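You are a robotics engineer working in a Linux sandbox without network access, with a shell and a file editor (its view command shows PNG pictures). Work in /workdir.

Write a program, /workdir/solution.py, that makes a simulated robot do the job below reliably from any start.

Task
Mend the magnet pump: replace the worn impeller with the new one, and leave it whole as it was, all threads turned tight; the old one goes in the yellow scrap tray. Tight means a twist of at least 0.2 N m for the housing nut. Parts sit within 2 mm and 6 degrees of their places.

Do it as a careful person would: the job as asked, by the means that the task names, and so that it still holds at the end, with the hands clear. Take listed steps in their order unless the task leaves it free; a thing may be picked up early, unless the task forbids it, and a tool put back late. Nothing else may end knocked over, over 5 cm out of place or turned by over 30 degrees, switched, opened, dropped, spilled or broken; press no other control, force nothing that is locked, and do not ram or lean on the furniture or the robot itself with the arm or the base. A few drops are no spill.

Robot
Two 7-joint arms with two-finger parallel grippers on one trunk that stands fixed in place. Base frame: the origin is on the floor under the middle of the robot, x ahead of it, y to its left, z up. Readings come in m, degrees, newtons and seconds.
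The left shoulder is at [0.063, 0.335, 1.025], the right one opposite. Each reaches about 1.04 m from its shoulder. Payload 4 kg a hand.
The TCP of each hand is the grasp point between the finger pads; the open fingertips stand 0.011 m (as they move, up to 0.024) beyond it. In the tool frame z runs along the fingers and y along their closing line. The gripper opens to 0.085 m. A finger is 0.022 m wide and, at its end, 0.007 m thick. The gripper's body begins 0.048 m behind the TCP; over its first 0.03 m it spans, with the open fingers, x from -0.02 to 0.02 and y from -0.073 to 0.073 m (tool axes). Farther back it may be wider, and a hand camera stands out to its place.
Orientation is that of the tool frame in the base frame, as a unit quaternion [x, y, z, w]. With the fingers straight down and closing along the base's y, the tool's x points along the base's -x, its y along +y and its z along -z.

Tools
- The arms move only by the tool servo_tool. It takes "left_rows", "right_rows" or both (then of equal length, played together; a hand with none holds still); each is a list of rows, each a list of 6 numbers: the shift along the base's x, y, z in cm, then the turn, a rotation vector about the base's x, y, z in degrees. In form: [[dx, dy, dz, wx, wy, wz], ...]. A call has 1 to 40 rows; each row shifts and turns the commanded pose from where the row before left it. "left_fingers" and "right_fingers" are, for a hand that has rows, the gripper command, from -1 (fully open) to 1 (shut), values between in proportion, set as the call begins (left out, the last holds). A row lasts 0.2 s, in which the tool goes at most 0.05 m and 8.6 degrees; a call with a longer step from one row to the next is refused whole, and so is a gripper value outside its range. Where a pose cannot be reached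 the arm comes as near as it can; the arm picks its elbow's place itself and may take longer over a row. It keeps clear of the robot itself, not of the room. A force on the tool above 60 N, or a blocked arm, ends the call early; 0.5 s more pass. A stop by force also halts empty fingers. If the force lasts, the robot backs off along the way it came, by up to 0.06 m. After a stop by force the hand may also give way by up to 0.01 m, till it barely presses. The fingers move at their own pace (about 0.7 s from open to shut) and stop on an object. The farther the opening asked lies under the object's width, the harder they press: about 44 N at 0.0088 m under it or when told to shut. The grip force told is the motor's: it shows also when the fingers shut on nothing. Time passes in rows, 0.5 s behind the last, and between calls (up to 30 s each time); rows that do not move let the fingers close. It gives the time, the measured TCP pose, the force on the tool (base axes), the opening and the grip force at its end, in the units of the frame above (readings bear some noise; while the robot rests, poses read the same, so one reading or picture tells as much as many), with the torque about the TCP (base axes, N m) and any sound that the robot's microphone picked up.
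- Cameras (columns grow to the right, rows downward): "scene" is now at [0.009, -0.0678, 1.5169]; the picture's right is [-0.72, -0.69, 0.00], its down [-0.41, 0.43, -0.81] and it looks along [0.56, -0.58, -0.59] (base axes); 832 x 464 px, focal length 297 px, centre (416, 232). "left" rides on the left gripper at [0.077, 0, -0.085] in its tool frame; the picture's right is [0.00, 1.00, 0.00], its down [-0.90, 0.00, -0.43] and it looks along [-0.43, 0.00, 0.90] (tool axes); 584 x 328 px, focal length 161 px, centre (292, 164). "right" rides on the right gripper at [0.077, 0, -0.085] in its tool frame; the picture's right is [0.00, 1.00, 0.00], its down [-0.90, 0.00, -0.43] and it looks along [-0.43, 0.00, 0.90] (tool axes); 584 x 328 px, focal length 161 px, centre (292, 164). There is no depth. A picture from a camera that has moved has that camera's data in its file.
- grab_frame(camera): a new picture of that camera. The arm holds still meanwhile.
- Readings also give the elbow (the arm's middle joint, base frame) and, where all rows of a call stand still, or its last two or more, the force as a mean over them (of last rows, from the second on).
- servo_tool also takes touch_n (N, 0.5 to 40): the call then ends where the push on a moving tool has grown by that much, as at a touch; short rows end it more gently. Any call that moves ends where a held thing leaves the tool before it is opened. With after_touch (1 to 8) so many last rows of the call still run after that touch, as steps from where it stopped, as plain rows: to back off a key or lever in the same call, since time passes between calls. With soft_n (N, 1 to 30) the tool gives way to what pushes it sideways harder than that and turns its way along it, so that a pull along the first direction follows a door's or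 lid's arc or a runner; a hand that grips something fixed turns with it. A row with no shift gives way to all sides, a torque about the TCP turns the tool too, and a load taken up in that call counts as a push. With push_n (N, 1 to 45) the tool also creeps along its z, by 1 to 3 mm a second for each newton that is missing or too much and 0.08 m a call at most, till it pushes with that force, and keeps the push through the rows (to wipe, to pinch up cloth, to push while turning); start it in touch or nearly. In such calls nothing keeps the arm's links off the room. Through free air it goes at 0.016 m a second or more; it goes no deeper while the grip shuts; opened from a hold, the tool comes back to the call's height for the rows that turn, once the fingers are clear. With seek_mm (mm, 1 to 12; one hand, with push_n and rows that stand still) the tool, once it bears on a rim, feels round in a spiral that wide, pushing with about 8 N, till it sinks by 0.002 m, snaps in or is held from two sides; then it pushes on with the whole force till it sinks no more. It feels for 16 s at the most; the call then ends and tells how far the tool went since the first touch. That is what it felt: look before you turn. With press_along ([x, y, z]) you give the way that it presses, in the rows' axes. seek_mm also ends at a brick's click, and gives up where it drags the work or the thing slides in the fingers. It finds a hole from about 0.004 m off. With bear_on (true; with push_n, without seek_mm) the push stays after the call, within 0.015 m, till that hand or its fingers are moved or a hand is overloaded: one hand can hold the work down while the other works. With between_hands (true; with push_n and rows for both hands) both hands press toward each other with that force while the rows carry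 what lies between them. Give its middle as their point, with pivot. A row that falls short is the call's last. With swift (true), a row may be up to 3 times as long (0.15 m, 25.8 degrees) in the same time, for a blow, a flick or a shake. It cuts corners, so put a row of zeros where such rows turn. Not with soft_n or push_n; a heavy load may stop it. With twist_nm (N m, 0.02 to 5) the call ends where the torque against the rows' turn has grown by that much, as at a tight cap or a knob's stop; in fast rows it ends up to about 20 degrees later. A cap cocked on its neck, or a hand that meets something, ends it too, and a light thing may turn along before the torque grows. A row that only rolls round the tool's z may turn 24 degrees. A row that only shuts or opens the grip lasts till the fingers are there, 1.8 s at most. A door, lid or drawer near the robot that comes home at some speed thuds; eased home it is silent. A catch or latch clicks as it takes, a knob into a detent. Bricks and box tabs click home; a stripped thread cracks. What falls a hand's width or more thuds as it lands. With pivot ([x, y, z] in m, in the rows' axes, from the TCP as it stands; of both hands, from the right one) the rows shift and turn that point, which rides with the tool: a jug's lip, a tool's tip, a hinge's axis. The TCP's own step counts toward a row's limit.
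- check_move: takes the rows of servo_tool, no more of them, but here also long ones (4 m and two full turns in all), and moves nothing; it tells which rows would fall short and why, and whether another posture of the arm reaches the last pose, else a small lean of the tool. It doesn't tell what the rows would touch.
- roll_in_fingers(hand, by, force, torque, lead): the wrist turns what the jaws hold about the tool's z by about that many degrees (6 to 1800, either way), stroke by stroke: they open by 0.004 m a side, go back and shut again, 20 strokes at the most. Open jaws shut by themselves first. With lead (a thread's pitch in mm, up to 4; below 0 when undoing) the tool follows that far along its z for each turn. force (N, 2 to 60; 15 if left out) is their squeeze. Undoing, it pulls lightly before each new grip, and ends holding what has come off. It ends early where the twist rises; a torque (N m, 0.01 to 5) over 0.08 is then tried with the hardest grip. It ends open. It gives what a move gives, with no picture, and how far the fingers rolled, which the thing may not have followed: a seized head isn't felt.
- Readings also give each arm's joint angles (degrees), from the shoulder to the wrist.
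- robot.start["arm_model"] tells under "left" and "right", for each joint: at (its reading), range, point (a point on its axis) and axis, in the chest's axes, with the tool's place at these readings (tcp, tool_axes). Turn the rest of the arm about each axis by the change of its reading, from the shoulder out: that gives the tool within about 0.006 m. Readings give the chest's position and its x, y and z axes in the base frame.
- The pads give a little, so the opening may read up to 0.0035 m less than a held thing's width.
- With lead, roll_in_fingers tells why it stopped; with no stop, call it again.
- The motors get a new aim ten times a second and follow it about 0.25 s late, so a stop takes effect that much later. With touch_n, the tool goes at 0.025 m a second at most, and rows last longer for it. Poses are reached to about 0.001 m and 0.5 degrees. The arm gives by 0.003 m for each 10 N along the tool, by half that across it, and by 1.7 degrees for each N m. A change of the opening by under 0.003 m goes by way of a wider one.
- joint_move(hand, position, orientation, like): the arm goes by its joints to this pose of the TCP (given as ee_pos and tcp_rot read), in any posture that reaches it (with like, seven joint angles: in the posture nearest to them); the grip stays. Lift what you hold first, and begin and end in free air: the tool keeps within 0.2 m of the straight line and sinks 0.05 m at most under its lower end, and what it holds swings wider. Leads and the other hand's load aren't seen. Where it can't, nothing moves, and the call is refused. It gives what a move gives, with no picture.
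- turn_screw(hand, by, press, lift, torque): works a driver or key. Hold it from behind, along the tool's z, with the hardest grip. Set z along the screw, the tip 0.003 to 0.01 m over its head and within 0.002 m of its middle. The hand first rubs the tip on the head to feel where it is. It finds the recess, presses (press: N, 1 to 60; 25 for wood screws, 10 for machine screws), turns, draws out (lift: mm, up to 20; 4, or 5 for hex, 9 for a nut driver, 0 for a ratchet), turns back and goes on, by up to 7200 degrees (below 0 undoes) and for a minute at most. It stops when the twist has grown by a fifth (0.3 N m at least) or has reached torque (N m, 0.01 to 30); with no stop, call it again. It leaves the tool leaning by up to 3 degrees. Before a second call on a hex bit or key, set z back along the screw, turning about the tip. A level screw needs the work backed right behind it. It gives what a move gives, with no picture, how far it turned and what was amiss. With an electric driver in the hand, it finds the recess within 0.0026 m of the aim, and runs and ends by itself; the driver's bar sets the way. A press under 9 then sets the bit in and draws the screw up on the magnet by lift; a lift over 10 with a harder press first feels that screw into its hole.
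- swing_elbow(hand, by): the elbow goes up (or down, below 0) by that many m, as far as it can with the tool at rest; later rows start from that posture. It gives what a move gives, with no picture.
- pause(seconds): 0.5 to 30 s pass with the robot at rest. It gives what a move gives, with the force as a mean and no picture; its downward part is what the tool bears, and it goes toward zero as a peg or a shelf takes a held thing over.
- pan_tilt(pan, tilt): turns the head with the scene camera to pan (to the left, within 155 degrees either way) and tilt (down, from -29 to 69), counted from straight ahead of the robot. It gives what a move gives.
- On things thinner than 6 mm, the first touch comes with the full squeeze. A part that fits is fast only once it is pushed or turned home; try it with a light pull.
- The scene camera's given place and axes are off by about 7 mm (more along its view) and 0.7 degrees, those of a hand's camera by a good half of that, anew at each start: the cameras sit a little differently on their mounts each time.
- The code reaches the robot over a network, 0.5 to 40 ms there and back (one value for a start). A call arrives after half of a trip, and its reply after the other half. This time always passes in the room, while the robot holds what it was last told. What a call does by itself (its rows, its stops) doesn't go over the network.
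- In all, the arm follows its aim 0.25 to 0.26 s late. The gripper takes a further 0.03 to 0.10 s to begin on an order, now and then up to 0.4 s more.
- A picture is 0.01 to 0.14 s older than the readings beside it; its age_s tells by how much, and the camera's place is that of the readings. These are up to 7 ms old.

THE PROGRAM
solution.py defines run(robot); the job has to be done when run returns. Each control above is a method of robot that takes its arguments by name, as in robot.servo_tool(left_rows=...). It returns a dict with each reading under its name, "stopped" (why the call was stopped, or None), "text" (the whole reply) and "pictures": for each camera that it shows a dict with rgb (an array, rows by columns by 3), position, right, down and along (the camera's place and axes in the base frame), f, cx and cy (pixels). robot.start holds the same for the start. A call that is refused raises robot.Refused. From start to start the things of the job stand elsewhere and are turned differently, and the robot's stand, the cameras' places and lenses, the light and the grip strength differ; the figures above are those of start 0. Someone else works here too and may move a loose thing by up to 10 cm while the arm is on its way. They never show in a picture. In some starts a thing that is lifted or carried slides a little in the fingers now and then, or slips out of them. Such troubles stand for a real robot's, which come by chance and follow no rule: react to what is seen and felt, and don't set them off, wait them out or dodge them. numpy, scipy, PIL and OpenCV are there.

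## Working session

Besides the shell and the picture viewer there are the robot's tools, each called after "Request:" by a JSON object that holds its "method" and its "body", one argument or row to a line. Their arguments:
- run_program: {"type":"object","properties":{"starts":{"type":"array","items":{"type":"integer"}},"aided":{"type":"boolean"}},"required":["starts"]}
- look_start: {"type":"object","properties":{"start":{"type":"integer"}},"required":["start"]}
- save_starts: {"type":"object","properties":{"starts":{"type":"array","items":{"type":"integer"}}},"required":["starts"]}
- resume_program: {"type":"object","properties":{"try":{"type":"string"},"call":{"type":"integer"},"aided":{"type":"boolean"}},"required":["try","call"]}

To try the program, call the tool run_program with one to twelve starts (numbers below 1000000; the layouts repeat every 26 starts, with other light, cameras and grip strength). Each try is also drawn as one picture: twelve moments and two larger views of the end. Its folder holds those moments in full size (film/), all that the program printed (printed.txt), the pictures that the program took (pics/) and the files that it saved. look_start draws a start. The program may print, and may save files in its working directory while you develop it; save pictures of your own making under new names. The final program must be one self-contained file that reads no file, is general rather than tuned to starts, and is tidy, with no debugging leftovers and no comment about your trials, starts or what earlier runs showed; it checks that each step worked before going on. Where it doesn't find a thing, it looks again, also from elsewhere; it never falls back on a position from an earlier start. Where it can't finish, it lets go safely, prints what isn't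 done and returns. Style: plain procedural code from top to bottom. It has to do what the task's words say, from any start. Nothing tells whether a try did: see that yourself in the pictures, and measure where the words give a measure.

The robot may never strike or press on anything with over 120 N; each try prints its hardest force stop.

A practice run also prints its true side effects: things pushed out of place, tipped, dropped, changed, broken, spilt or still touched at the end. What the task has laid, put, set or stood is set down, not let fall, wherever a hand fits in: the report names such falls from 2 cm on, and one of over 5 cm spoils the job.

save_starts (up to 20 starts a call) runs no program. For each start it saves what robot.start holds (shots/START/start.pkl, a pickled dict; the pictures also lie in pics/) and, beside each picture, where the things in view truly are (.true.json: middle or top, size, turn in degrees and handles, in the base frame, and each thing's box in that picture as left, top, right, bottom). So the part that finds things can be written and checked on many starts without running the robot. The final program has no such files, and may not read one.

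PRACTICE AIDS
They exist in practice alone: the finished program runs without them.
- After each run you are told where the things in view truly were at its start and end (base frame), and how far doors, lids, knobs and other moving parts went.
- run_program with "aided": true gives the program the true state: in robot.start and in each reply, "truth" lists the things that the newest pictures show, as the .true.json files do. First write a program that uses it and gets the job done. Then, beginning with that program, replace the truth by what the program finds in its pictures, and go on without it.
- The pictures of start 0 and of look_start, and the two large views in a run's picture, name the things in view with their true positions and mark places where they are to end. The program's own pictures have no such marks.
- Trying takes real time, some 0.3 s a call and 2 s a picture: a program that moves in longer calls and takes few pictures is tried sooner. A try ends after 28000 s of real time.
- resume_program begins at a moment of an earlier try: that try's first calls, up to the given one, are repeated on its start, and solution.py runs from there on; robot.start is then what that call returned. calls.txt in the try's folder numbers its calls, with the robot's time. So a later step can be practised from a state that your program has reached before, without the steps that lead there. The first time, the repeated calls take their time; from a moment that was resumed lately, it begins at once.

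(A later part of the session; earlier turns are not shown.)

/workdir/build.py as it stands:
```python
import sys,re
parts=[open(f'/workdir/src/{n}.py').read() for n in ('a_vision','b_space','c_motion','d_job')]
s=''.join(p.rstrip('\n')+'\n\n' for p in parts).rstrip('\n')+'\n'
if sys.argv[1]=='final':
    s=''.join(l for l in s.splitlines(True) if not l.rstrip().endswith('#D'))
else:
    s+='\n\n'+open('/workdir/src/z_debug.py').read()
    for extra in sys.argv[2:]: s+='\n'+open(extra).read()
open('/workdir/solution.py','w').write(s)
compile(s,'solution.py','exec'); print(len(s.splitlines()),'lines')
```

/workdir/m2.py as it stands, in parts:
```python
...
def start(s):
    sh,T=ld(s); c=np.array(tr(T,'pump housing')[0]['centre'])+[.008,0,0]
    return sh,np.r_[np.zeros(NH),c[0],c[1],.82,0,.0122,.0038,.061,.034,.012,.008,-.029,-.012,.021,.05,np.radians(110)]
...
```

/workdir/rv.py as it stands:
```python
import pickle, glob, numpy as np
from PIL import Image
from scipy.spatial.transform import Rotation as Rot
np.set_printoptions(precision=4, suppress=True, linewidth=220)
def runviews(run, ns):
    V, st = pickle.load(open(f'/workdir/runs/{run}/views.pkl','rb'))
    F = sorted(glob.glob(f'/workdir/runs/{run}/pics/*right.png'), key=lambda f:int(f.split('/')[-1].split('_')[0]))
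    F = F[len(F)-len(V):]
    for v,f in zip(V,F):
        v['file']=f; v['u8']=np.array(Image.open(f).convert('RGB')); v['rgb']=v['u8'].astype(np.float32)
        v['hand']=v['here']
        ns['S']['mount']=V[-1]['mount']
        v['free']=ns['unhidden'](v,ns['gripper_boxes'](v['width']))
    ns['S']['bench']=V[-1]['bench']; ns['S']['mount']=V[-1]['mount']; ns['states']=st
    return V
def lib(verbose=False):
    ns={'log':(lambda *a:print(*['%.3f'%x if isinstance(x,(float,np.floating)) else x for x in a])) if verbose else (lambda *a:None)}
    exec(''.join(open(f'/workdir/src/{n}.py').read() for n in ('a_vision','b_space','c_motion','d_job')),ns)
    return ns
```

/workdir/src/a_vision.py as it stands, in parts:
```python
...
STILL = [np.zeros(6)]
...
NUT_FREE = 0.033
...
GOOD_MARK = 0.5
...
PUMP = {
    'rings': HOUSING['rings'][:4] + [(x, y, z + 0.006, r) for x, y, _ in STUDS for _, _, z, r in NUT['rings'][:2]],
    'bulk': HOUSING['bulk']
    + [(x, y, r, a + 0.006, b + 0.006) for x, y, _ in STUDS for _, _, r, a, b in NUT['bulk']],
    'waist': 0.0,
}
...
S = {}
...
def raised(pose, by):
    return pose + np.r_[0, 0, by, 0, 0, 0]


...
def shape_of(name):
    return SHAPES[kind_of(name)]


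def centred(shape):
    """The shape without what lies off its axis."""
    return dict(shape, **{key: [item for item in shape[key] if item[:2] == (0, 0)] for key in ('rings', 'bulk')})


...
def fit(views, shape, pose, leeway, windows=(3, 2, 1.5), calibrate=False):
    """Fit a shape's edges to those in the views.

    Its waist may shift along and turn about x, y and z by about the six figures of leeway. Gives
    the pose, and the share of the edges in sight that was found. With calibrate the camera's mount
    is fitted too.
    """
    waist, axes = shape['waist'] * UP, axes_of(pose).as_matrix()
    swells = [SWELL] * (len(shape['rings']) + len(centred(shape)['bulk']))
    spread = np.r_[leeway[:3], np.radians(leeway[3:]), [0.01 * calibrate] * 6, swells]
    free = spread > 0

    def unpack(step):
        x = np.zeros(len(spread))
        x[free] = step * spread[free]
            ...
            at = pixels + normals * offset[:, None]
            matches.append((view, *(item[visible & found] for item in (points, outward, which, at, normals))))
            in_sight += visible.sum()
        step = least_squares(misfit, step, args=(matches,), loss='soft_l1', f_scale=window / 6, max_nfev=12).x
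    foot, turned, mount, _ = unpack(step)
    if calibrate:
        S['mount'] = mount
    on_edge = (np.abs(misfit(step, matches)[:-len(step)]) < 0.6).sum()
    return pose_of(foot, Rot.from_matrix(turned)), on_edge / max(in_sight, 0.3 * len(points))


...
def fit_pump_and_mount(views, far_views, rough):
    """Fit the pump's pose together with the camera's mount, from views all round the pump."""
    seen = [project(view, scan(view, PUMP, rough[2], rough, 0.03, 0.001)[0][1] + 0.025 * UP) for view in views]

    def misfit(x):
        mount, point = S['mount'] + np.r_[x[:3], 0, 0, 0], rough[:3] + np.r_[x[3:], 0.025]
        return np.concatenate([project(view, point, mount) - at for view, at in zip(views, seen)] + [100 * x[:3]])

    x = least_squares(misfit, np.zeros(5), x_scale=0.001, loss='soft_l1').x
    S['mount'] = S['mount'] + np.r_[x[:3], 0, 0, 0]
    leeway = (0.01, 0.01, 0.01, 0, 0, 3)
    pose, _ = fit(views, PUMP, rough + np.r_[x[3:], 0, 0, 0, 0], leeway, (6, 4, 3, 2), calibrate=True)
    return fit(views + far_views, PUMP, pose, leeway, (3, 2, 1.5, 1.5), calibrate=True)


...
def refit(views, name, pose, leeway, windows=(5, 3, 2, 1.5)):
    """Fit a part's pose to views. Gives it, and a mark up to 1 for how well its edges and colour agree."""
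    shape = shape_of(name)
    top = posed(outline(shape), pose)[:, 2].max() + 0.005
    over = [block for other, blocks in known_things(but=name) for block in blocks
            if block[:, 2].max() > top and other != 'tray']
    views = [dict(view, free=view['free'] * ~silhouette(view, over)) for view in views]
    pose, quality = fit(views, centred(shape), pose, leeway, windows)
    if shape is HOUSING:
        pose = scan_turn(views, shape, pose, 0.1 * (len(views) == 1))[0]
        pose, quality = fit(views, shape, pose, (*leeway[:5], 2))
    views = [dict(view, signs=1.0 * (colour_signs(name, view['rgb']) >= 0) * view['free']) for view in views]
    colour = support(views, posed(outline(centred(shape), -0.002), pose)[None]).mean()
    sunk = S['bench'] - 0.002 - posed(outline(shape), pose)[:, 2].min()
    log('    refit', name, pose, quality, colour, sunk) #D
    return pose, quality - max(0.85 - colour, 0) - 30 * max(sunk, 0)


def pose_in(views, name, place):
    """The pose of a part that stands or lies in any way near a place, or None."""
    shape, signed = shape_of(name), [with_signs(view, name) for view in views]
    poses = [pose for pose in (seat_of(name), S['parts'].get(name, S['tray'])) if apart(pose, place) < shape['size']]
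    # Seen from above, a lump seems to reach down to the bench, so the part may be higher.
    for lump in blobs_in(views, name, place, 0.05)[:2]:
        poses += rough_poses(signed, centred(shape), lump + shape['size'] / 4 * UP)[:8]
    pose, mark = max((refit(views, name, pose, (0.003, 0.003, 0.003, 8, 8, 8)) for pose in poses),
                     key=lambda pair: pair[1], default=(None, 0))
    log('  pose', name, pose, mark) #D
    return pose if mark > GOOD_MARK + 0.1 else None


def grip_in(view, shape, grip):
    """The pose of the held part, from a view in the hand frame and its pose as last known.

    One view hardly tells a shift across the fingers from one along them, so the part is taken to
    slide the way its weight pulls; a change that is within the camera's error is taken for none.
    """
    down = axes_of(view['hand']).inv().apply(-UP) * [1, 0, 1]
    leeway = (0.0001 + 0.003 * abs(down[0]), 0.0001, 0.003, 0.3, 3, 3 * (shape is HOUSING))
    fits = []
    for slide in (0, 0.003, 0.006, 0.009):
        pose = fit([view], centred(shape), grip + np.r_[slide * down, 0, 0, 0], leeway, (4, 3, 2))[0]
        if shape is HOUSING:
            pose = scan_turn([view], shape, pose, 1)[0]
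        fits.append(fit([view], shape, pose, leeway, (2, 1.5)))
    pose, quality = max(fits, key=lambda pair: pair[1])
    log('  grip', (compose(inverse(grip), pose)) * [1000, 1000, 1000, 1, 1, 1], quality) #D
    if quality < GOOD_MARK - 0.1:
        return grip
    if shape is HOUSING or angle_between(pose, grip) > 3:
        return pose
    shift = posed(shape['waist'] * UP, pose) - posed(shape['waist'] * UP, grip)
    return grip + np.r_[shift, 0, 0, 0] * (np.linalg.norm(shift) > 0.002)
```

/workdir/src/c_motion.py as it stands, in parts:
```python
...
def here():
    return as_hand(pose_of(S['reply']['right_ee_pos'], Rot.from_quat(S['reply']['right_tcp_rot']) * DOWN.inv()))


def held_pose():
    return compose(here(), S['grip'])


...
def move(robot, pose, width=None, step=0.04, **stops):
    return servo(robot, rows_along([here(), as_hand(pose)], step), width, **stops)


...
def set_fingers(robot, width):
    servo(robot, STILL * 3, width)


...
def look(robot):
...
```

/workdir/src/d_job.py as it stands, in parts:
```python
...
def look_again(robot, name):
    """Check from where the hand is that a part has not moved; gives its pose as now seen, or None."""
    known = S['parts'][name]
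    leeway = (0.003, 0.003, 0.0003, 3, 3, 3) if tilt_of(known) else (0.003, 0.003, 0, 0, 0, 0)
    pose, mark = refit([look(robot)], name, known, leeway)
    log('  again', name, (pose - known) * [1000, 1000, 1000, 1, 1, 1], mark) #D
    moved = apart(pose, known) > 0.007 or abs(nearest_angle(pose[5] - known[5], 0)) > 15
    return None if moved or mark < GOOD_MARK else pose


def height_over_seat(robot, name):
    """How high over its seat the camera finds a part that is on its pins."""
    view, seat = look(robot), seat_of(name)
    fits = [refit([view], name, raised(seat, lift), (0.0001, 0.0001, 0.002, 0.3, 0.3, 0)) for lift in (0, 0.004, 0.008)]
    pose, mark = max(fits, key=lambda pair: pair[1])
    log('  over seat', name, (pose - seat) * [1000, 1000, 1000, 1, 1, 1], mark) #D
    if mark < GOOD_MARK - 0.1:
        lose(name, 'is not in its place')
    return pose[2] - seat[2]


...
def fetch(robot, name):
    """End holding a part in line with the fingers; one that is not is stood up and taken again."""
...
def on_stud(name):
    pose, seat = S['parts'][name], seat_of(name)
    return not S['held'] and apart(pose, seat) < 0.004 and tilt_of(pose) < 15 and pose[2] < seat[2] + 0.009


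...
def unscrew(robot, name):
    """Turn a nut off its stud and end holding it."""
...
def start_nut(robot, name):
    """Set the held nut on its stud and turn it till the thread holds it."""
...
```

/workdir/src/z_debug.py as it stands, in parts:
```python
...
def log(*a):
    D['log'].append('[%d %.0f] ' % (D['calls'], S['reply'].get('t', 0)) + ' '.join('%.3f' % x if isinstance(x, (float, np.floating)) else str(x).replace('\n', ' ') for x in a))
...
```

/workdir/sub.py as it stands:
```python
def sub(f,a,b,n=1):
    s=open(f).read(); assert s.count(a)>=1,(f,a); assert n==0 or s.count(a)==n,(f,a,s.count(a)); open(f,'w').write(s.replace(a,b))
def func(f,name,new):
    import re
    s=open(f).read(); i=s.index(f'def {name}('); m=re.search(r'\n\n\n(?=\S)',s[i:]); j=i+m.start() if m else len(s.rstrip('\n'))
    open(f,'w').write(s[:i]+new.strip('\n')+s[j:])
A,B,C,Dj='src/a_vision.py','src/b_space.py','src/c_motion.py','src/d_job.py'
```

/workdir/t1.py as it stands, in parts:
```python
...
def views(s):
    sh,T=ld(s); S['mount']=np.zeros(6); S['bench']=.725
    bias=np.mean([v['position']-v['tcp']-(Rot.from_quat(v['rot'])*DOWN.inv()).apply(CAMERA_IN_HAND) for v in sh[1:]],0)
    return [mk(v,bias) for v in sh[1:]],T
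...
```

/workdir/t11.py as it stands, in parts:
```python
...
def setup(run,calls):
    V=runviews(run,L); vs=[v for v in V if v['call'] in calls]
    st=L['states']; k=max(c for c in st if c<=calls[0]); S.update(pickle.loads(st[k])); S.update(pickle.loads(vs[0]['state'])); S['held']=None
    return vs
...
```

View /workdir/pics/a.png

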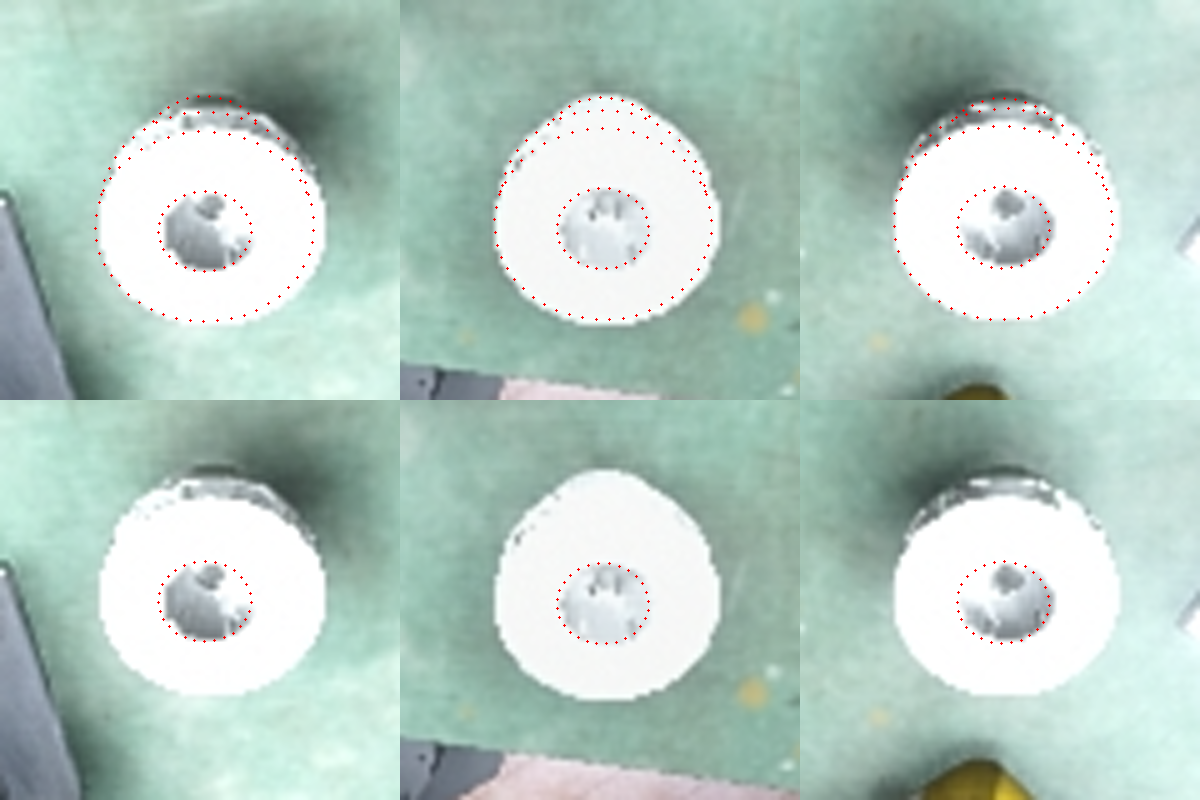

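```bash
cd /workdir; sed -i "s/S\['held'\]=None$/S['held']=None; S['mount']=vs[0]['mount']; S['bench']=vs[0]['bench']/" t11.py; python3 - <<'E'
from sub import *
sub(A,'''    Its waist may shift along and turn about x, y and z by about the six figures of leeway. Gives
    the pose, and the share of the edges in sight that was found. With calibrate the camera's mount
    is fitted too.
''','''    Its waist may shift along and turn about x, y and z by about the six figures of leeway. Gives
    the pose, the share of the edge points in sight that was found, and how many are in sight. With
    calibrate the camera's mount is fitted too.
''')
sub(A,"on_edge / max(in_sight, 0.3 * len(points))","on_edge / max(in_sight, 0.3 * len(points)), in_sight")
sub(A,"pose, _ = fit(views, PUMP, rough + np.r_[x[3:], 0, 0, 0, 0], leeway, (6, 4, 3, 2), calibrate=True)","pose = fit(views, PUMP, rough + np.r_[x[3:], 0, 0, 0, 0], leeway, (6, 4, 3, 2), calibrate=True)[0]")
sub(A,"(3, 2, 1.5, 1.5), calibrate=True)","(3, 2, 1.5, 1.5), calibrate=True)[:2]")
sub(A,'''    """Fit a part's pose to views. Gives it, and a mark up to 1 for how well its edges and colour agree."""''','''    """As fit for a part on the bench, with a mark up to 1 for how well its edges and colour agree.""" ''')
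sub(A,'agree.""" \n','agree."""\n')
sub(A,"pose, quality = fit(views, centred(shape), pose, leeway, windows)","pose, quality, in_sight = fit(views, centred(shape), pose, leeway, windows)")
sub(A,"pose, quality = fit(views, shape, pose, (*leeway[:5], 2))","pose, quality, in_sight = fit(views, shape, pose, (*leeway[:5], 2))")
sub(A,"30 * max(sunk, 0)\n","30 * max(sunk, 0), in_sight\n")
sub(A,'''    pose, mark = max((refit(views, name, pose, (0.003, 0.003, 0.003, 8, 8, 8)) for pose in poses),
                     key=lambda pair: pair[1], default=(None, 0))
    log('  pose', name, pose, mark) #D
    return pose if mark > GOOD_MARK + 0.1 else None
''','''    for kept in (4, 1):
        fits = [refit(views, name, pose, (0.003, 0.003, 0.003, 8, 8, 8)) for pose in poses]
        fits = sorted(fits, key=lambda found: (0.4 - found[1]) * np.sqrt(found[2]))[:kept]
        poses = [found[0] for found in fits]
    log('  pose', name, *(fits[0] if fits else ())) #D
    return poses[0] if fits and fits[0][1] > GOOD_MARK + 0.08 else None
''')
sub(A,"    pose, quality = max(fits, key=lambda pair: pair[1])\n","    pose, quality, _ = max(fits, key=lambda found: found[1])\n")
sub(Dj,"pose, mark = refit([look(robot)], name, known, leeway)","pose, mark, _ = refit([look(robot)], name, known, leeway)")
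sub(Dj,"pose, mark = max(fits, key=lambda pair: pair[1])","pose, mark, _ = max(fits, key=lambda found: found[1])")
E
python3 t13.py
```

```text
017_start10 273 housing 0 (array([ 0.1,  0.3, -0.8]), 0) [0.77, 0.77, 0.78, -0.12, 0.46, 0.29, 0.14, 0.28, 0.61, 0.42, 0.77, 0.77, 0.78, 0.6] 4.0
017_start12 285 housing 53 (array([ 0.1, -0.4,  1.1]), 53) [0.06, 0.6, 0.35, -0.16, 0.16, 0.25, 0.27, 0.14, 0.12, 0.15, 0.08, 0.06, 0.11, 0.2, 0.02, 0.06, 0.08, 0.76, 0.35, 0.11, 0.25] 6.4
017_start12 291 housing 53 (array([ 0.3, -0.3,  0.8]), 53) [0.18, 0.61, 0.34, -0.05, 0.27, -0.27, 0.46, -0.31, 0.24, 0.57, 0.44, 0.27, 0.26, 0.25, 0.25, 0.19, 0.17, 0.78, 0.6, 0.44, 0.45] 6.1
017_start12 315 housing 53 (array([10.5,  6.2, -2.8]), 54) [0.21, 0.65, 0.12, 0.39, 0.27, 0.3, 0.56, 0.39, 0.32, 0.42, 0.3, 0.41, 0.26, 0.35, 0.35, 0.39, 0.25, 0.73, 0.61, 0.44, 0.42] 6.1
017_start10 359 housing 23 (array([ 0.5,  0.7, -0.6]), 23) [0.17, 0.15, 0.74, -0.17, 0.15, 0.18, 0.26, 0.18, 0.22, 0.26, 0.77, 0.07, 0.08, 0.2, 0.27, 0.05, 0.84, 0.28, 0.77, 0.73, 0.77, 0.27] 6.1
017_start10 383 housing 23 (array([ 0.5,  0.6, -0.2]), 23) [0.18, 0.19, 0.4, 0.21, 0.31, 0.66, 0.07, 0.27, 0.22, 0.21, 0.78, 0.19, 0.31, 0.24, 0.24, 0.25, 0.24, 0.2, 0.78, 0.71, 0.78, 0.33] 6.3
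017_start10 365 housing 23 (array([ 0.4,  0.7, -0.4]), 23) [0.2, 0.2, 0.76, 0.2, 0.23, 0.28, 0.19, 0.14, 0.17, 0.21, 0.75, 0.22, 0.19, 0.11, 0.21, 0.15, 0.2, 0.1, 0.75, 0.76, 0.26, 0.2] 6.1
017_start12 949 third nut 73 (array([0.3, 0. , 0.4]), 72) [0.7, 0.53, 0.41, 0.68, 0.67, 0.45, 0.61, 0.42, 0.74, 0.66, 0.72, 0.68] 1.4
017_start12 799 housing 0 (array([-0.3, -0.1,  0.6]), 0) [0.91, 0.21, -0.33, 0.25, 0.12, 0.12, 0.25, 0.23, 0.91, 0.14, 0.26, 0.12, 0.07, -0.18, 0.22, 0.26, 0.91, 0.91, 0.25, 0.23] 5.7
017_start1 466 second nut 0 (array([0.6, 0.4, 0.4]), 1) [0.86, 0.77, 0.75, 0.78, 0.48, 0.82, 0.45, 0.79, 0.84, 0.82, 0.83, 0.85] 1.4
017_start18 29 new impeller 0 (array([ 0.2, -0.1, -0.2]), 1) [0.79, 0.81, 0.73, 0.74, 0.8, 0.8, 0.81, 0.43, 0.81, 0.82, 0.78, 0.82] 2.7
```

```bash
cd /workdir; cat > src/x_drop.py <<'E'
import random
X = {'rng': None, 'carry': False, 'count': {}, 'step': None}
_servo, _travel, _mark = servo, travel, mark
def mark(*tag):
    X['step'] = tag; _mark(*tag)
def travel(robot, goal, width=None):
    X['carry'] = True
    try: _travel(robot, goal, width)
    finally: X['carry'] = False
def servo(robot, rows, width=None, **stops):
    if X['rng'] is None: X['rng'] = random.Random(str(robot.start['right_joint angles']) + str(robot.start['pictures']['scene']['f']) + SALT)
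    rng, n = X['rng'], X['count'].get(X['step'], 0)
    if S['held'] and X['carry'] and len(rows) > 5:
        X['count'][X['step']] = n + 1
        if rng.random() < (0.65 if n == 0 else 0.0):
            u = rng.random()
            k = rng.randint(0, 3) if u < 0.4 else len(rows) - rng.randint(2, 6) if u < 0.8 else rng.randint(1, len(rows) - 2)
            if k > 0: _servo(robot, rows[:k], width)
            log('DROP', S['held'], k, len(rows), held_pose())
            return _servo(robot, rows[k:k + 2] + STILL * 2, shape_of(S['held'])['width'] + 0.015)
    return _servo(robot, rows, width, **stops)
def screw_on(robot, name):
    if on_stud(name):
        unscrew(robot, name)
    fetch(robot, name)
    start_nut(robot, name)
    set_fingers(robot, NUT_FREE)
    move(robot, raised(here(), 0.016))
def tighten(robot, name): pass
def print(*a):
    if not str(a[0]).startswith('Trying'): __import__('builtins').print(*[str(x)[:90] for x in a][:2])
SALT = 'a'
E
python3 build.py dev src/x_drop.py
```

```text
1521 lines
```

Request:
{"method": "run_program", "body": {
  "starts": [0,2,4,5,6,7,9,11,13,14,15,16],
  "aided": true
}}

```text
start 0: the program ran to its end; ended at 1154 s after 620 calls; force stops 0; side effects: none; picture: runs/019_start0/film.png
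truly, at the start (base frame, m): new impeller middle [0.86, -0.292, 0.747], turned 144.0 degrees; pump housing middle [0.702, -0.21, 0.813], turned -90.0 degrees; housing nut middle [0.76, -0.21, 0.805], turned -90.0 degrees; housing nut middle [0.693, -0.163, 0.805], turned -90.0 degrees; housing nut middle [0.693, -0.257, 0.805], turned -90.0 degrees; yellow scrap tray top [0.592, -0.385, 0.729], turned 32.0 degrees; crown ring middle [0.575, 0.15, 0.734], turned -90.0 degrees; tailing jaw middle [0.67, 0.155, 0.739], turned -90.0 degrees; line feeder middle [0.59, 0.257, 0.759], turned -90.0 degrees; scrap tray middle [0.592, -0.385, 0.74], turned 32.0 degrees; drive shaft middle [0.59, 0.33, 0.799], turned -90.0 degrees; winch drum middle [0.805, 0.145, 0.765], turned -90.0 degrees
truly, at the end (base frame, m): new impeller middle [0.913, -0.141, 0.747], turned 109.0 degrees; pump housing middle [0.672, -0.521, 0.753], turned -107.0 degrees; housing nut middle [0.761, -0.35, 0.739], turned -56.0 degrees; housing nut middle [0.649, -0.071, 0.739], turned -36.0 degrees; housing nut middle [0.762, -0.426, 0.737], turned 173.0 degrees; worn impeller middle [0.591, -0.385, 0.751], turned -149.0 degrees; yellow scrap tray top [0.592, -0.385, 0.729], turned 32.0 degrees; leaflet middle [1.067, -0.178, 0.858], turned -85.0 degrees; winch drum middle [0.805, 0.145, 0.765], turned -90.0 degrees; drive shaft middle [0.59, 0.33, 0.799], turned -90.0 degrees; line feeder middle [0.59, 0.257, 0.759], turned -90.0 degrees; winch parts block middle [0.59, 0.34, 0.748], turned -90.0 degrees; tailing jaw middle [0.67, 0.155, 0.739], turned -90.0 degrees
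Stopped: the new impeller lies where the hand cannot take it. Not done: put_in new impeller, put_in housing, screw_on first nut, screw_on second nut, screw_on thi
t 1149.3

start 2: the program ran to its end; ended at 1035 s after 529 calls; force stops 0; side effects: none; picture: runs/019_start2/film.png
truly, at the start (base frame, m): new impeller middle [0.712, 0.01, 0.747], turned -157.0 degrees; pump housing middle [0.702, -0.16, 0.813], turned -90.0 degrees; housing nut middle [0.76, -0.16, 0.805], turned -90.0 degrees; housing nut middle [0.693, -0.113, 0.805], turned -90.0 degrees; housing nut middle [0.693, -0.207, 0.805], turned -90.0 degrees; yellow scrap tray top [0.651, -0.366, 0.729], turned 66.0 degrees; crown ring middle [0.575, 0.2, 0.734], turned -90.0 degrees; line feeder middle [0.59, 0.307, 0.759], turned -90.0 degrees; drive shaft middle [0.59, 0.38, 0.799], turned -90.0 degrees; tailing jaw middle [0.67, 0.205, 0.739], turned -90.0 degrees; scrap tray middle [0.651, -0.366, 0.74], turned 66.0 degrees; winch parts block middle [0.59, 0.39, 0.748], turned -90.0 degrees
truly, at the end (base frame, m): new impeller middle [0.718, -0.055, 0.748], turned 53.0 degrees; pump housing middle [0.721, -0.541, 0.753], turned -108.0 degrees; housing nut middle [0.631, -0.032, 0.739], turned -60.0 degrees; housing nut middle [0.629, 0.041, 0.739], turned 54.0 degrees; housing nut middle [0.589, -0.234, 0.739], turned -18.0 degrees; yellow scrap tray top [0.651, -0.366, 0.729], turned 66.0 degrees; tailing jaw middle [0.67, 0.205, 0.739], turned -90.0 degrees; crown ring middle [0.575, 0.2, 0.734], turned -90.0 degrees; scrap tray middle [0.651, -0.366, 0.74], turned 66.0 degrees; winch drum middle [0.805, 0.195, 0.765], turned -90.0 degrees; drive shaft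 middle [0.59, 0.38, 0.799], turned -90.0 degrees; leaflet middle [1.006, -0.122, 0.858], turned -86.0 degrees; line feeder middle [0.59, 0.307, 0.759], turned -90.0 degrees; gear pin middle [0.59, 0.43, 0.742], turned -90.0 degrees; winch parts block middle [0.59, 0.39, 0.748], turned -90.0 degrees
Stopped: the arm did not get where it was sent. Not done: put_in new impeller, put_in housing, screw_on first nut, screw_on second nut, screw_on thi
t 1032.4

start 4: the program ran to its end; ended at 1265 s after 748 calls; force stops 0; side effects: none; picture: runs/019_start4/film.png
truly, at the start (base frame, m): new impeller middle [0.661, -0.02, 0.747], turned -14.0 degrees; pump housing middle [0.702, -0.16, 0.813], turned -90.0 degrees; housing nut middle [0.76, -0.16, 0.805], turned -90.0 degrees; housing nut middle [0.693, -0.113, 0.805], turned -90.0 degrees; housing nut middle [0.693, -0.207, 0.805], turned -90.0 degrees; yellow scrap tray top [0.68, -0.305, 0.729], turned -7.0 degrees; crown ring middle [0.575, 0.2, 0.734], turned -90.0 degrees; line feeder middle [0.59, 0.307, 0.759], turned -90.0 degrees; tailing jaw middle [0.67, 0.205, 0.739], turned -90.0 degrees; drive shaft middle [0.59, 0.38, 0.799], turned -90.0 degrees; winch parts block middle [0.59, 0.39, 0.748], turned -90.0 degrees; scrap tray middle [0.68, -0.305, 0.74], turned -7.0 degrees
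truly, at the end (base frame, m): new impeller middle [0.71, -0.16, 0.779], turned 23.0 degrees; pump housing middle [0.701, -0.161, 0.813], turned -90.0 degrees; housing nut middle [0.76, -0.16, 0.811], turned 172.0 degrees; housing nut middle [0.693, -0.113, 0.811], turned -140.0 degrees; housing nut middle [0.693, -0.207, 0.811], turned -117.0 degrees; worn impeller middle [0.68, -0.314, 0.751], turned -89.0 degrees; yellow scrap tray top [0.68, -0.312, 0.729], turned -11.0 degrees; scrap tray middle [0.68, -0.312, 0.74], turned -11.0 degrees; drive shaft middle [0.59, 0.38, 0.799], turned -90.0 degrees; leaflet middle [0.929, -0.148, 0.858], turned -99.0 degrees; line feeder middle [0.59, 0.307, 0.759], turned -90.0 degrees; gear pin middle [0.59, 0.43, 0.742], turned -90.0 degrees; winch parts block middle [0.59, 0.39, 0.748], turned -90.0 degrees
The pump is mended.
t 1262.1

start 5: the program ran to its end; ended at 491 s after 261 calls; force stops 0; side effects: none; picture: runs/019_start5/film.png
truly, at the start (base frame, m): new impeller middle [0.532, -0.323, 0.747], turned -113.0 degrees; pump housing middle [0.702, -0.16, 0.813], turned -90.0 degrees; housing nut middle [0.76, -0.16, 0.805], turned -90.0 degrees; housing nut middle [0.693, -0.113, 0.805], turned -90.0 degrees; housing nut middle [0.693, -0.207, 0.805], turned -90.0 degrees; yellow scrap tray top [0.75, -0.35, 0.729], turned -90.0 degrees; crown ring middle [0.575, 0.2, 0.734], turned -90.0 degrees; tailing jaw middle [0.67, 0.205, 0.739], turned -90.0 degrees; scrap tray middle [0.75, -0.35, 0.74], turned -90.0 degrees; line feeder middle [0.59, 0.307, 0.759], turned -90.0 degrees; drive shaft middle [0.59, 0.38, 0.799], turned -90.0 degrees; winch drum middle [0.805, 0.195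, 0.765], turned -90.0 degrees
truly, at the end (base frame, m): new impeller middle [0.532, -0.323, 0.747], turned -113.0 degrees; pump housing middle [0.702, -0.16, 0.813], turned -90.0 degrees; housing nut middle [0.73, -0.044, 0.739], turned 97.0 degrees; housing nut middle [0.693, -0.113, 0.805], turned -90.0 degrees; housing nut middle [0.693, -0.207, 0.805], turned -90.0 degrees; yellow scrap tray top [0.75, -0.35, 0.729], turned -90.0 degrees; winch drum middle [0.805, 0.195, 0.765], turned -90.0 degrees; tailing jaw middle [0.67, 0.205, 0.739], turned -90.0 degrees; drive shaft middle [0.59, 0.38, 0.799], turned -90.0 degrees; crown ring middle [0.575, 0.2, 0.734], turned -90.0 degrees; scrap tray middle [0.75, -0.35, 0.74], turned -90.0 degrees; leaflet middle [1.064, -0.17, 0.858], turned -90.0 degrees; line feeder middle [0.59, 0.307, 0.759], turned -90.0 degrees; winch parts block middle [0.59, 0.39, 0.748], turned -90.0 degrees
Stopped: the first nut is not where it was. Not done: take_off first nut, take_off second nut, take_off third nut, take_off housing, scrap worn 
t 488.1

start 6: the program ran to its end; ended at 1037 s after 591 calls; force stops 0; side effects: none; picture: runs/019_start6/film.png
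truly, at the start (base frame, m): new impeller middle [0.597, -0.377, 0.747], turned -143.0 degrees; pump housing middle [0.702, -0.16, 0.813], turned -90.0 degrees; housing nut middle [0.76, -0.16, 0.805], turned -90.0 degrees; housing nut middle [0.693, -0.113, 0.805], turned -90.0 degrees; housing nut middle [0.693, -0.207, 0.805], turned -90.0 degrees; yellow scrap tray top [0.747, -0.302, 0.729], turned -6.0 degrees; crown ring middle [0.575, 0.2, 0.734], turned -90.0 degrees; scrap tray middle [0.747, -0.302, 0.74], turned -6.0 degrees
truly, at the end (base frame, m): new impeller middle [0.71, -0.161, 0.779], turned -77.0 degrees; pump housing middle [0.702, -0.159, 0.813], turned -90.0 degrees; housing nut middle [0.76, -0.16, 0.811], turned -113.0 degrees; housing nut middle [0.693, -0.113, 0.811], turned -137.0 degrees; housing nut middle [0.693, -0.207, 0.811], turned -119.0 degrees; worn impeller middle [0.745, -0.302, 0.751], turned -147.0 degrees; yellow scrap tray top [0.747, -0.302, 0.729], turned -6.0 degrees; scrap tray middle [0.747, -0.302, 0.74], turned -6.0 degrees; drive shaft middle [0.59, 0.38, 0.799], turned -90.0 degrees; line feeder middle [0.59, 0.307, 0.759], turned -90.0 degrees; winch parts block middle [0.59, 0.39, 0.748], turned -90.0 degrees; leaflet middle [1.053, -0.192, 0.858], turned -86.0 degrees
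The pump is mended.
t 1033.7

start 7: the program ran to its end; ended at 1223 s after 700 calls; force stops 0; side effects: none; picture: runs/019_start7/film.png
truly, at the start (base frame, m): new impeller middle [0.57, -0.35, 0.747], turned -17.0 degrees; pump housing middle [0.702, -0.26, 0.813], turned -90.0 degrees; housing nut middle [0.76, -0.26, 0.805], turned -90.0 degrees; housing nut middle [0.693, -0.213, 0.805], turned -90.0 degrees; housing nut middle [0.693, -0.307, 0.805], turned -90.0 degrees; yellow scrap tray top [0.702, -0.468, 0.729], turned -21.0 degrees; crown ring middle [0.575, 0.1, 0.734], turned -90.0 degrees; line feeder middle [0.59, 0.207, 0.759], turned -90.0 degrees; tailing jaw middle [0.67, 0.105, 0.739], turned -90.0 degrees; scrap tray middle [0.702, -0.468, 0.74], turned -21.0 degrees; drive shaft middle [0.59, 0.28, 0.799], turned -90.0 degrees; winch drum middle [0.805, 0.095, 0.765], turned -90.0 degrees; winch parts block middle [0.59, 0.29, 0.748], turned -90.0 degrees
truly, at the end (base frame, m): new impeller middle [0.71, -0.261, 0.779], turned 38.0 degrees; pump housing middle [0.712, -0.277, 0.829], turned -86.0 degrees; housing nut middle [0.689, -0.168, 0.736], turned -36.0 degrees; housing nut middle [0.65, -0.126, 0.739], turned -75.0 degrees; housing nut middle [0.679, -0.055, 0.739], turned -16.0 degrees; worn impeller middle [0.698, -0.469, 0.751], turned 70.0 degrees; yellow scrap tray top [0.702, -0.468, 0.729], turned -21.0 degrees; winch drum middle [0.805, 0.095, 0.765], turned -90.0 degrees; tailing jaw middle [0.67, 0.105, 0.739], turned -90.0 degrees; leaflet middle [0.995, -0.35, 0.858], turned -88.0 degrees; crown ring middle [0.575, 0.1, 0.734], turned -90.0 degrees; scrap tray middle [0.702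, -0.468, 0.74], turned -21.0 degrees; drive shaft middle [0.59, 0.28, 0.799], turned -90.0 degrees; gear pin middle [0.59, 0.33, 0.742], turned -90.0 degrees; line feeder middle [0.59, 0.207, 0.759], turned -90.0 degrees; winch parts block middle [0.59, 0.29, 0.748], turned -90.0 degrees
Stopped: the first nut could not be reached. Not done: screw_on first nut, screw_on second nut, screw_on third nut, tighten first nut, tighten se
t 1220.6

start 9: the program ran to its end; ended at 475 s after 242 calls; force stops 0; side effects: none; picture: runs/019_start9/film.png
truly, at the start (base frame, m): new impeller middle [0.767, -0.29, 0.747], turned 21.0 degrees; pump housing middle [0.702, -0.16, 0.813], turned -90.0 degrees; housing nut middle [0.76, -0.16, 0.805], turned -90.0 degrees; housing nut middle [0.693, -0.113, 0.805], turned -90.0 degrees; housing nut middle [0.693, -0.207, 0.805], turned -90.0 degrees; yellow scrap tray top [0.616, -0.307, 0.729], turned 124.0 degrees; scrap tray middle [0.616, -0.307, 0.74], turned 124.0 degrees; crown ring middle [0.575, 0.2, 0.734], turned -90.0 degrees; line feeder middle [0.59, 0.307, 0.759], turned -90.0 degrees; tailing jaw middle [0.67, 0.205, 0.739], turned -90.0 degrees; drive shaft middle [0.59, 0.38, 0.799], turned -90.0 degrees
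truly, at the end (base frame, m): new impeller middle [0.767, -0.29, 0.747], turned 21.0 degrees; pump housing middle [0.702, -0.16, 0.813], turned -90.0 degrees; housing nut middle [0.749, -0.132, 0.803], turned 26.0 degrees; housing nut middle [0.693, -0.113, 0.806], turned 104.0 degrees; housing nut middle [0.693, -0.207, 0.805], turned -90.0 degrees; yellow scrap tray top [0.616, -0.307, 0.729], turned 124.0 degrees; leaflet middle [0.98, -0.281, 0.858], turned -80.0 degrees; scrap tray middle [0.616, -0.307, 0.74], turned 124.0 degrees; drive shaft middle [0.59, 0.38, 0.799], turned -90.0 degrees; winch drum middle [0.805, 0.195, 0.765], turned -90.0 degrees; tailing jaw middle [0.67, 0.205, 0.739], turned -90.0 degrees; line feeder middle [0.59, 0.307, 0.759], turned -90.0 degrees; crown ring middle [0.575, 0.2, 0.734], turned -90.0 degrees; winch parts block middle [0.59, 0.39, 0.748], turned -90.0 degrees
Stopped: the first nut could not be reached. Not done: take_off first nut, take_off second nut, take_off third nut, take_off housing, scrap worn 
t 472.3

start 11: the program ran to its end; ended at 734 s after 384 calls; force stops 0; side effects: none; picture: runs/019_start11/film.png
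truly, at the start (base frame, m): new impeller middle [0.778, -0.139, 0.747], turned 16.0 degrees; pump housing middle [0.702, -0.26, 0.813], turned -90.0 degrees; housing nut middle [0.76, -0.26, 0.805], turned -90.0 degrees; housing nut middle [0.693, -0.213, 0.805], turned -90.0 degrees; housing nut middle [0.693, -0.307, 0.805], turned -90.0 degrees; yellow scrap tray top [0.738, -0.437, 0.729], turned -86.0 degrees; crown ring middle [0.575, 0.1, 0.734], turned -90.0 degrees; line feeder middle [0.59, 0.207, 0.759], turned -90.0 degrees; tailing jaw middle [0.67, 0.105, 0.739], turned -90.0 degrees; drive shaft middle [0.59, 0.28, 0.799], turned -90.0 degrees; winch drum middle [0.805, 0.095, 0.765], turned -90.0 degrees
truly, at the end (base frame, m): new impeller middle [0.778, -0.139, 0.747], turned 16.0 degrees; pump housing middle [0.702, -0.26, 0.813], turned -90.0 degrees; housing nut middle [0.659, -0.111, 0.736], turned 24.0 degrees; housing nut middle [0.654, -0.162, 0.739], turned 14.0 degrees; housing nut middle [0.693, -0.307, 0.805], turned -90.0 degrees; yellow scrap tray top [0.738, -0.437, 0.729], turned -86.0 degrees; tailing jaw middle [0.67, 0.105, 0.739], turned -90.0 degrees; crown ring middle [0.575, 0.1, 0.734], turned -90.0 degrees; winch drum middle [0.805, 0.095, 0.765], turned -90.0 degrees; scrap tray middle [0.738, -0.437, 0.74], turned -86.0 degrees; drive shaft middle [0.59, 0.28, 0.799], turned -90.0 degrees; leaflet middle [1.004, -0.296, 0.858], turned -78.0 degrees; line feeder middle [0.59, 0.207, 0.759], turned -90.0 degrees; winch parts block middle [0.59, 0.29, 0.748], turned -90.0 degrees
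Stopped: the second nut is not where it was. Not done: take_off second nut, take_off third nut, take_off housing, scrap worn impeller, put_in new
t 731.5

start 13: the program ran to its end; ended at 900 s after 452 calls; force stops 1, the hardest at 63 N; side effects: none; picture: runs/019_start13/film.png
truly, at the start (base frame, m): new impeller middle [0.595, -0.137, 0.747], turned -108.0 degrees; pump housing middle [0.702, -0.16, 0.813], turned -90.0 degrees; housing nut middle [0.76, -0.16, 0.805], turned -90.0 degrees; housing nut middle [0.693, -0.113, 0.805], turned -90.0 degrees; housing nut middle [0.693, -0.207, 0.805], turned -90.0 degrees; yellow scrap tray top [0.75, -0.35, 0.729], turned -90.0 degrees; crown ring middle [0.575, 0.2, 0.734], turned -90.0 degrees; tailing jaw middle [0.67, 0.205, 0.739], turned -90.0 degrees; line feeder middle [0.59, 0.307, 0.759], turned -90.0 degrees; drive shaft middle [0.59, 0.38, 0.799], turned -90.0 degrees
truly, at the end (base frame, m): new impeller middle [0.595, -0.137, 0.747], turned -108.0 degrees; pump housing middle [0.702, -0.16, 0.813], turned -90.0 degrees; housing nut middle [0.689, -0.01, 0.739], turned -14.0 degrees; housing nut middle [0.615, -0.034, 0.739], turned -65.0 degrees; housing nut middle [0.673, -0.33, 0.739], turned -87.0 degrees; yellow scrap tray top [0.752, -0.35, 0.729], turned -91.0 degrees; scrap tray middle [0.752, -0.35, 0.74], turned -91.0 degrees; leaflet middle [0.939, -0.18, 0.858], turned -94.0 degrees; drive shaft middle [0.59, 0.38, 0.799], turned -90.0 degrees; line feeder middle [0.59, 0.307, 0.759], turned -90.0 degrees; gear pin middle [0.59, 0.43, 0.742], turned -90.0 degrees; winch parts block middle [0.59, 0.39, 0.748], turned -90.0 degrees
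Stopped: the third nut is not where it was. Not done: take_off third nut, take_off housing, scrap worn impeller, put_in new impeller, put_in hou
t 896.5

start 14: the program ran to its end; ended at 1375 s after 760 calls; force stops 1, the hardest at 60 N; side effects: none; picture: runs/019_start14/film.png
truly, at the start (base frame, m): new impeller middle [0.698, 0.003, 0.747], turned -75.0 degrees; pump housing middle [0.702, -0.16, 0.813], turned -90.0 degrees; housing nut middle [0.76, -0.16, 0.805], turned -90.0 degrees; housing nut middle [0.693, -0.113, 0.805], turned -90.0 degrees; housing nut middle [0.693, -0.207, 0.805], turned -90.0 degrees; yellow scrap tray top [0.713, -0.325, 0.729], turned -4.0 degrees; crown ring middle [0.575, 0.2, 0.734], turned -90.0 degrees; scrap tray middle [0.713, -0.325, 0.74], turned -4.0 degrees; line feeder middle [0.59, 0.307, 0.759], turned -90.0 degrees; tailing jaw middle [0.67, 0.205, 0.739], turned -90.0 degrees
truly, at the end (base frame, m): new impeller middle [0.71, -0.16, 0.779], turned -43.0 degrees; pump housing middle [0.702, -0.16, 0.813], turned -90.0 degrees; housing nut middle [0.76, -0.16, 0.811], turned -135.0 degrees; housing nut middle [0.693, -0.113, 0.811], turned -144.0 degrees; housing nut middle [0.702, -0.27, 0.739], turned 79.0 degrees; worn impeller middle [0.713, -0.333, 0.751], turned 50.0 degrees; yellow scrap tray top [0.714, -0.337, 0.729], turned 3.0 degrees; scrap tray middle [0.714, -0.337, 0.74], turned 3.0 degrees; drive shaft middle [0.59, 0.38, 0.799], turned -90.0 degrees; leaflet middle [1.042, -0.152, 0.858], turned -86.0 degrees; line feeder middle [0.59, 0.307, 0.759], turned -90.0 degrees; gear pin middle [0.59, 0.43, 0.742], turned -90.0 degrees; winch parts block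 middle [0.59, 0.39, 0.748], turned -90.0 degrees
Stopped: the third nut is not where it was. Not done: screw_on third nut, tighten first nut, tighten second nut, tighten third nut, check_scrap 
t 1372.3

start 15: the program ran to its end; ended at 1313 s after 727 calls; force stops 0; side effects: none; picture: runs/019_start15/film.png
truly, at the start (base frame, m): new impeller middle [0.624, -0.331, 0.747], turned -170.0 degrees; pump housing middle [0.702, -0.16, 0.813], turned -90.0 degrees; housing nut middle [0.76, -0.16, 0.805], turned -90.0 degrees; housing nut middle [0.693, -0.113, 0.805], turned -90.0 degrees; housing nut middle [0.693, -0.207, 0.805], turned -90.0 degrees; yellow scrap tray top [0.761, -0.318, 0.729], turned -107.0 degrees; crown ring middle [0.575, 0.2, 0.734], turned -90.0 degrees; tailing jaw middle [0.67, 0.205, 0.739], turned -90.0 degrees; line feeder middle [0.59, 0.307, 0.759], turned -90.0 degrees; winch drum middle [0.805, 0.195, 0.765], turned -90.0 degrees; drive shaft middle [0.59, 0.38, 0.799], turned -90.0 degrees
truly, at the end (base frame, m): new impeller middle [0.71, -0.16, 0.779], turned -109.0 degrees; pump housing middle [0.702, -0.16, 0.813], turned -90.0 degrees; housing nut middle [0.649, 0.051, 0.736], turned -143.0 degrees; housing nut middle [0.68, -0.02, 0.739], turned -107.0 degrees; housing nut middle [0.592, -0.25, 0.739], turned -68.0 degrees; worn impeller middle [0.761, -0.318, 0.751], turned 141.0 degrees; yellow scrap tray top [0.761, -0.318, 0.729], turned -107.0 degrees; tailing jaw middle [0.67, 0.205, 0.739], turned -90.0 degrees; winch drum middle [0.805, 0.195, 0.765], turned -90.0 degrees; crown ring middle [0.575, 0.2, 0.734], turned -90.0 degrees; drive shaft middle [0.59, 0.38,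 0.799], turned -90.0 degrees; scrap tray middle [0.761, -0.318, 0.74], turned -107.0 degrees; line feeder middle [0.59, 0.307, 0.759], turned -90.0 degrees; gear pin middle [0.59, 0.43, 0.742], turned -90.0 degrees; leaflet middle [0.987, -0.275, 0.858], turned -87.0 degrees; winch parts block middle [0.59, 0.39, 0.748], turned -90.0 degrees
Stopped: the first nut is not where it was. Not done: screw_on first nut, screw_on second nut, screw_on third nut, tighten first nut, tighten se
t 1310.1

start 16: the program ran to its end; ended at 1262 s after 751 calls; force stops 0; side effects: none; picture: runs/019_start16/film.png
truly, at the start (base frame, m): new impeller middle [0.568, -0.232, 0.747], turned -78.0 degrees; pump housing middle [0.702, -0.21, 0.813], turned -90.0 degrees; housing nut middle [0.76, -0.21, 0.805], turned -90.0 degrees; housing nut middle [0.693, -0.163, 0.805], turned -90.0 degrees; housing nut middle [0.693, -0.257, 0.805], turned -90.0 degrees; yellow scrap tray top [0.63, -0.447, 0.729], turned -24.0 degrees; scrap tray middle [0.63, -0.447, 0.74], turned -24.0 degrees
truly, at the end (base frame, m): new impeller middle [0.71, -0.209, 0.779], turned -33.0 degrees; pump housing middle [0.702, -0.21, 0.813], turned -90.0 degrees; housing nut middle [0.76, -0.21, 0.811], turned -133.0 degrees; housing nut middle [0.693, -0.163, 0.811], turned -153.0 degrees; housing nut middle [0.693, -0.257, 0.811], turned -8.0 degrees; worn impeller middle [0.629, -0.446, 0.751], turned -112.0 degrees; yellow scrap tray top [0.63, -0.447, 0.729], turned -24.0 degrees; scrap tray middle [0.63, -0.447, 0.74], turned -24.0 degrees; drive shaft middle [0.59, 0.33, 0.799], turned -90.0 degrees; gear pin middle [0.59, 0.38, 0.742], turned -90.0 degrees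; line feeder middle [0.59, 0.257, 0.759], turned -90.0 degrees; winch parts block middle [0.59, 0.34, 0.748], turned -90.0 degrees
The pump is mended.
t 1259.3
```

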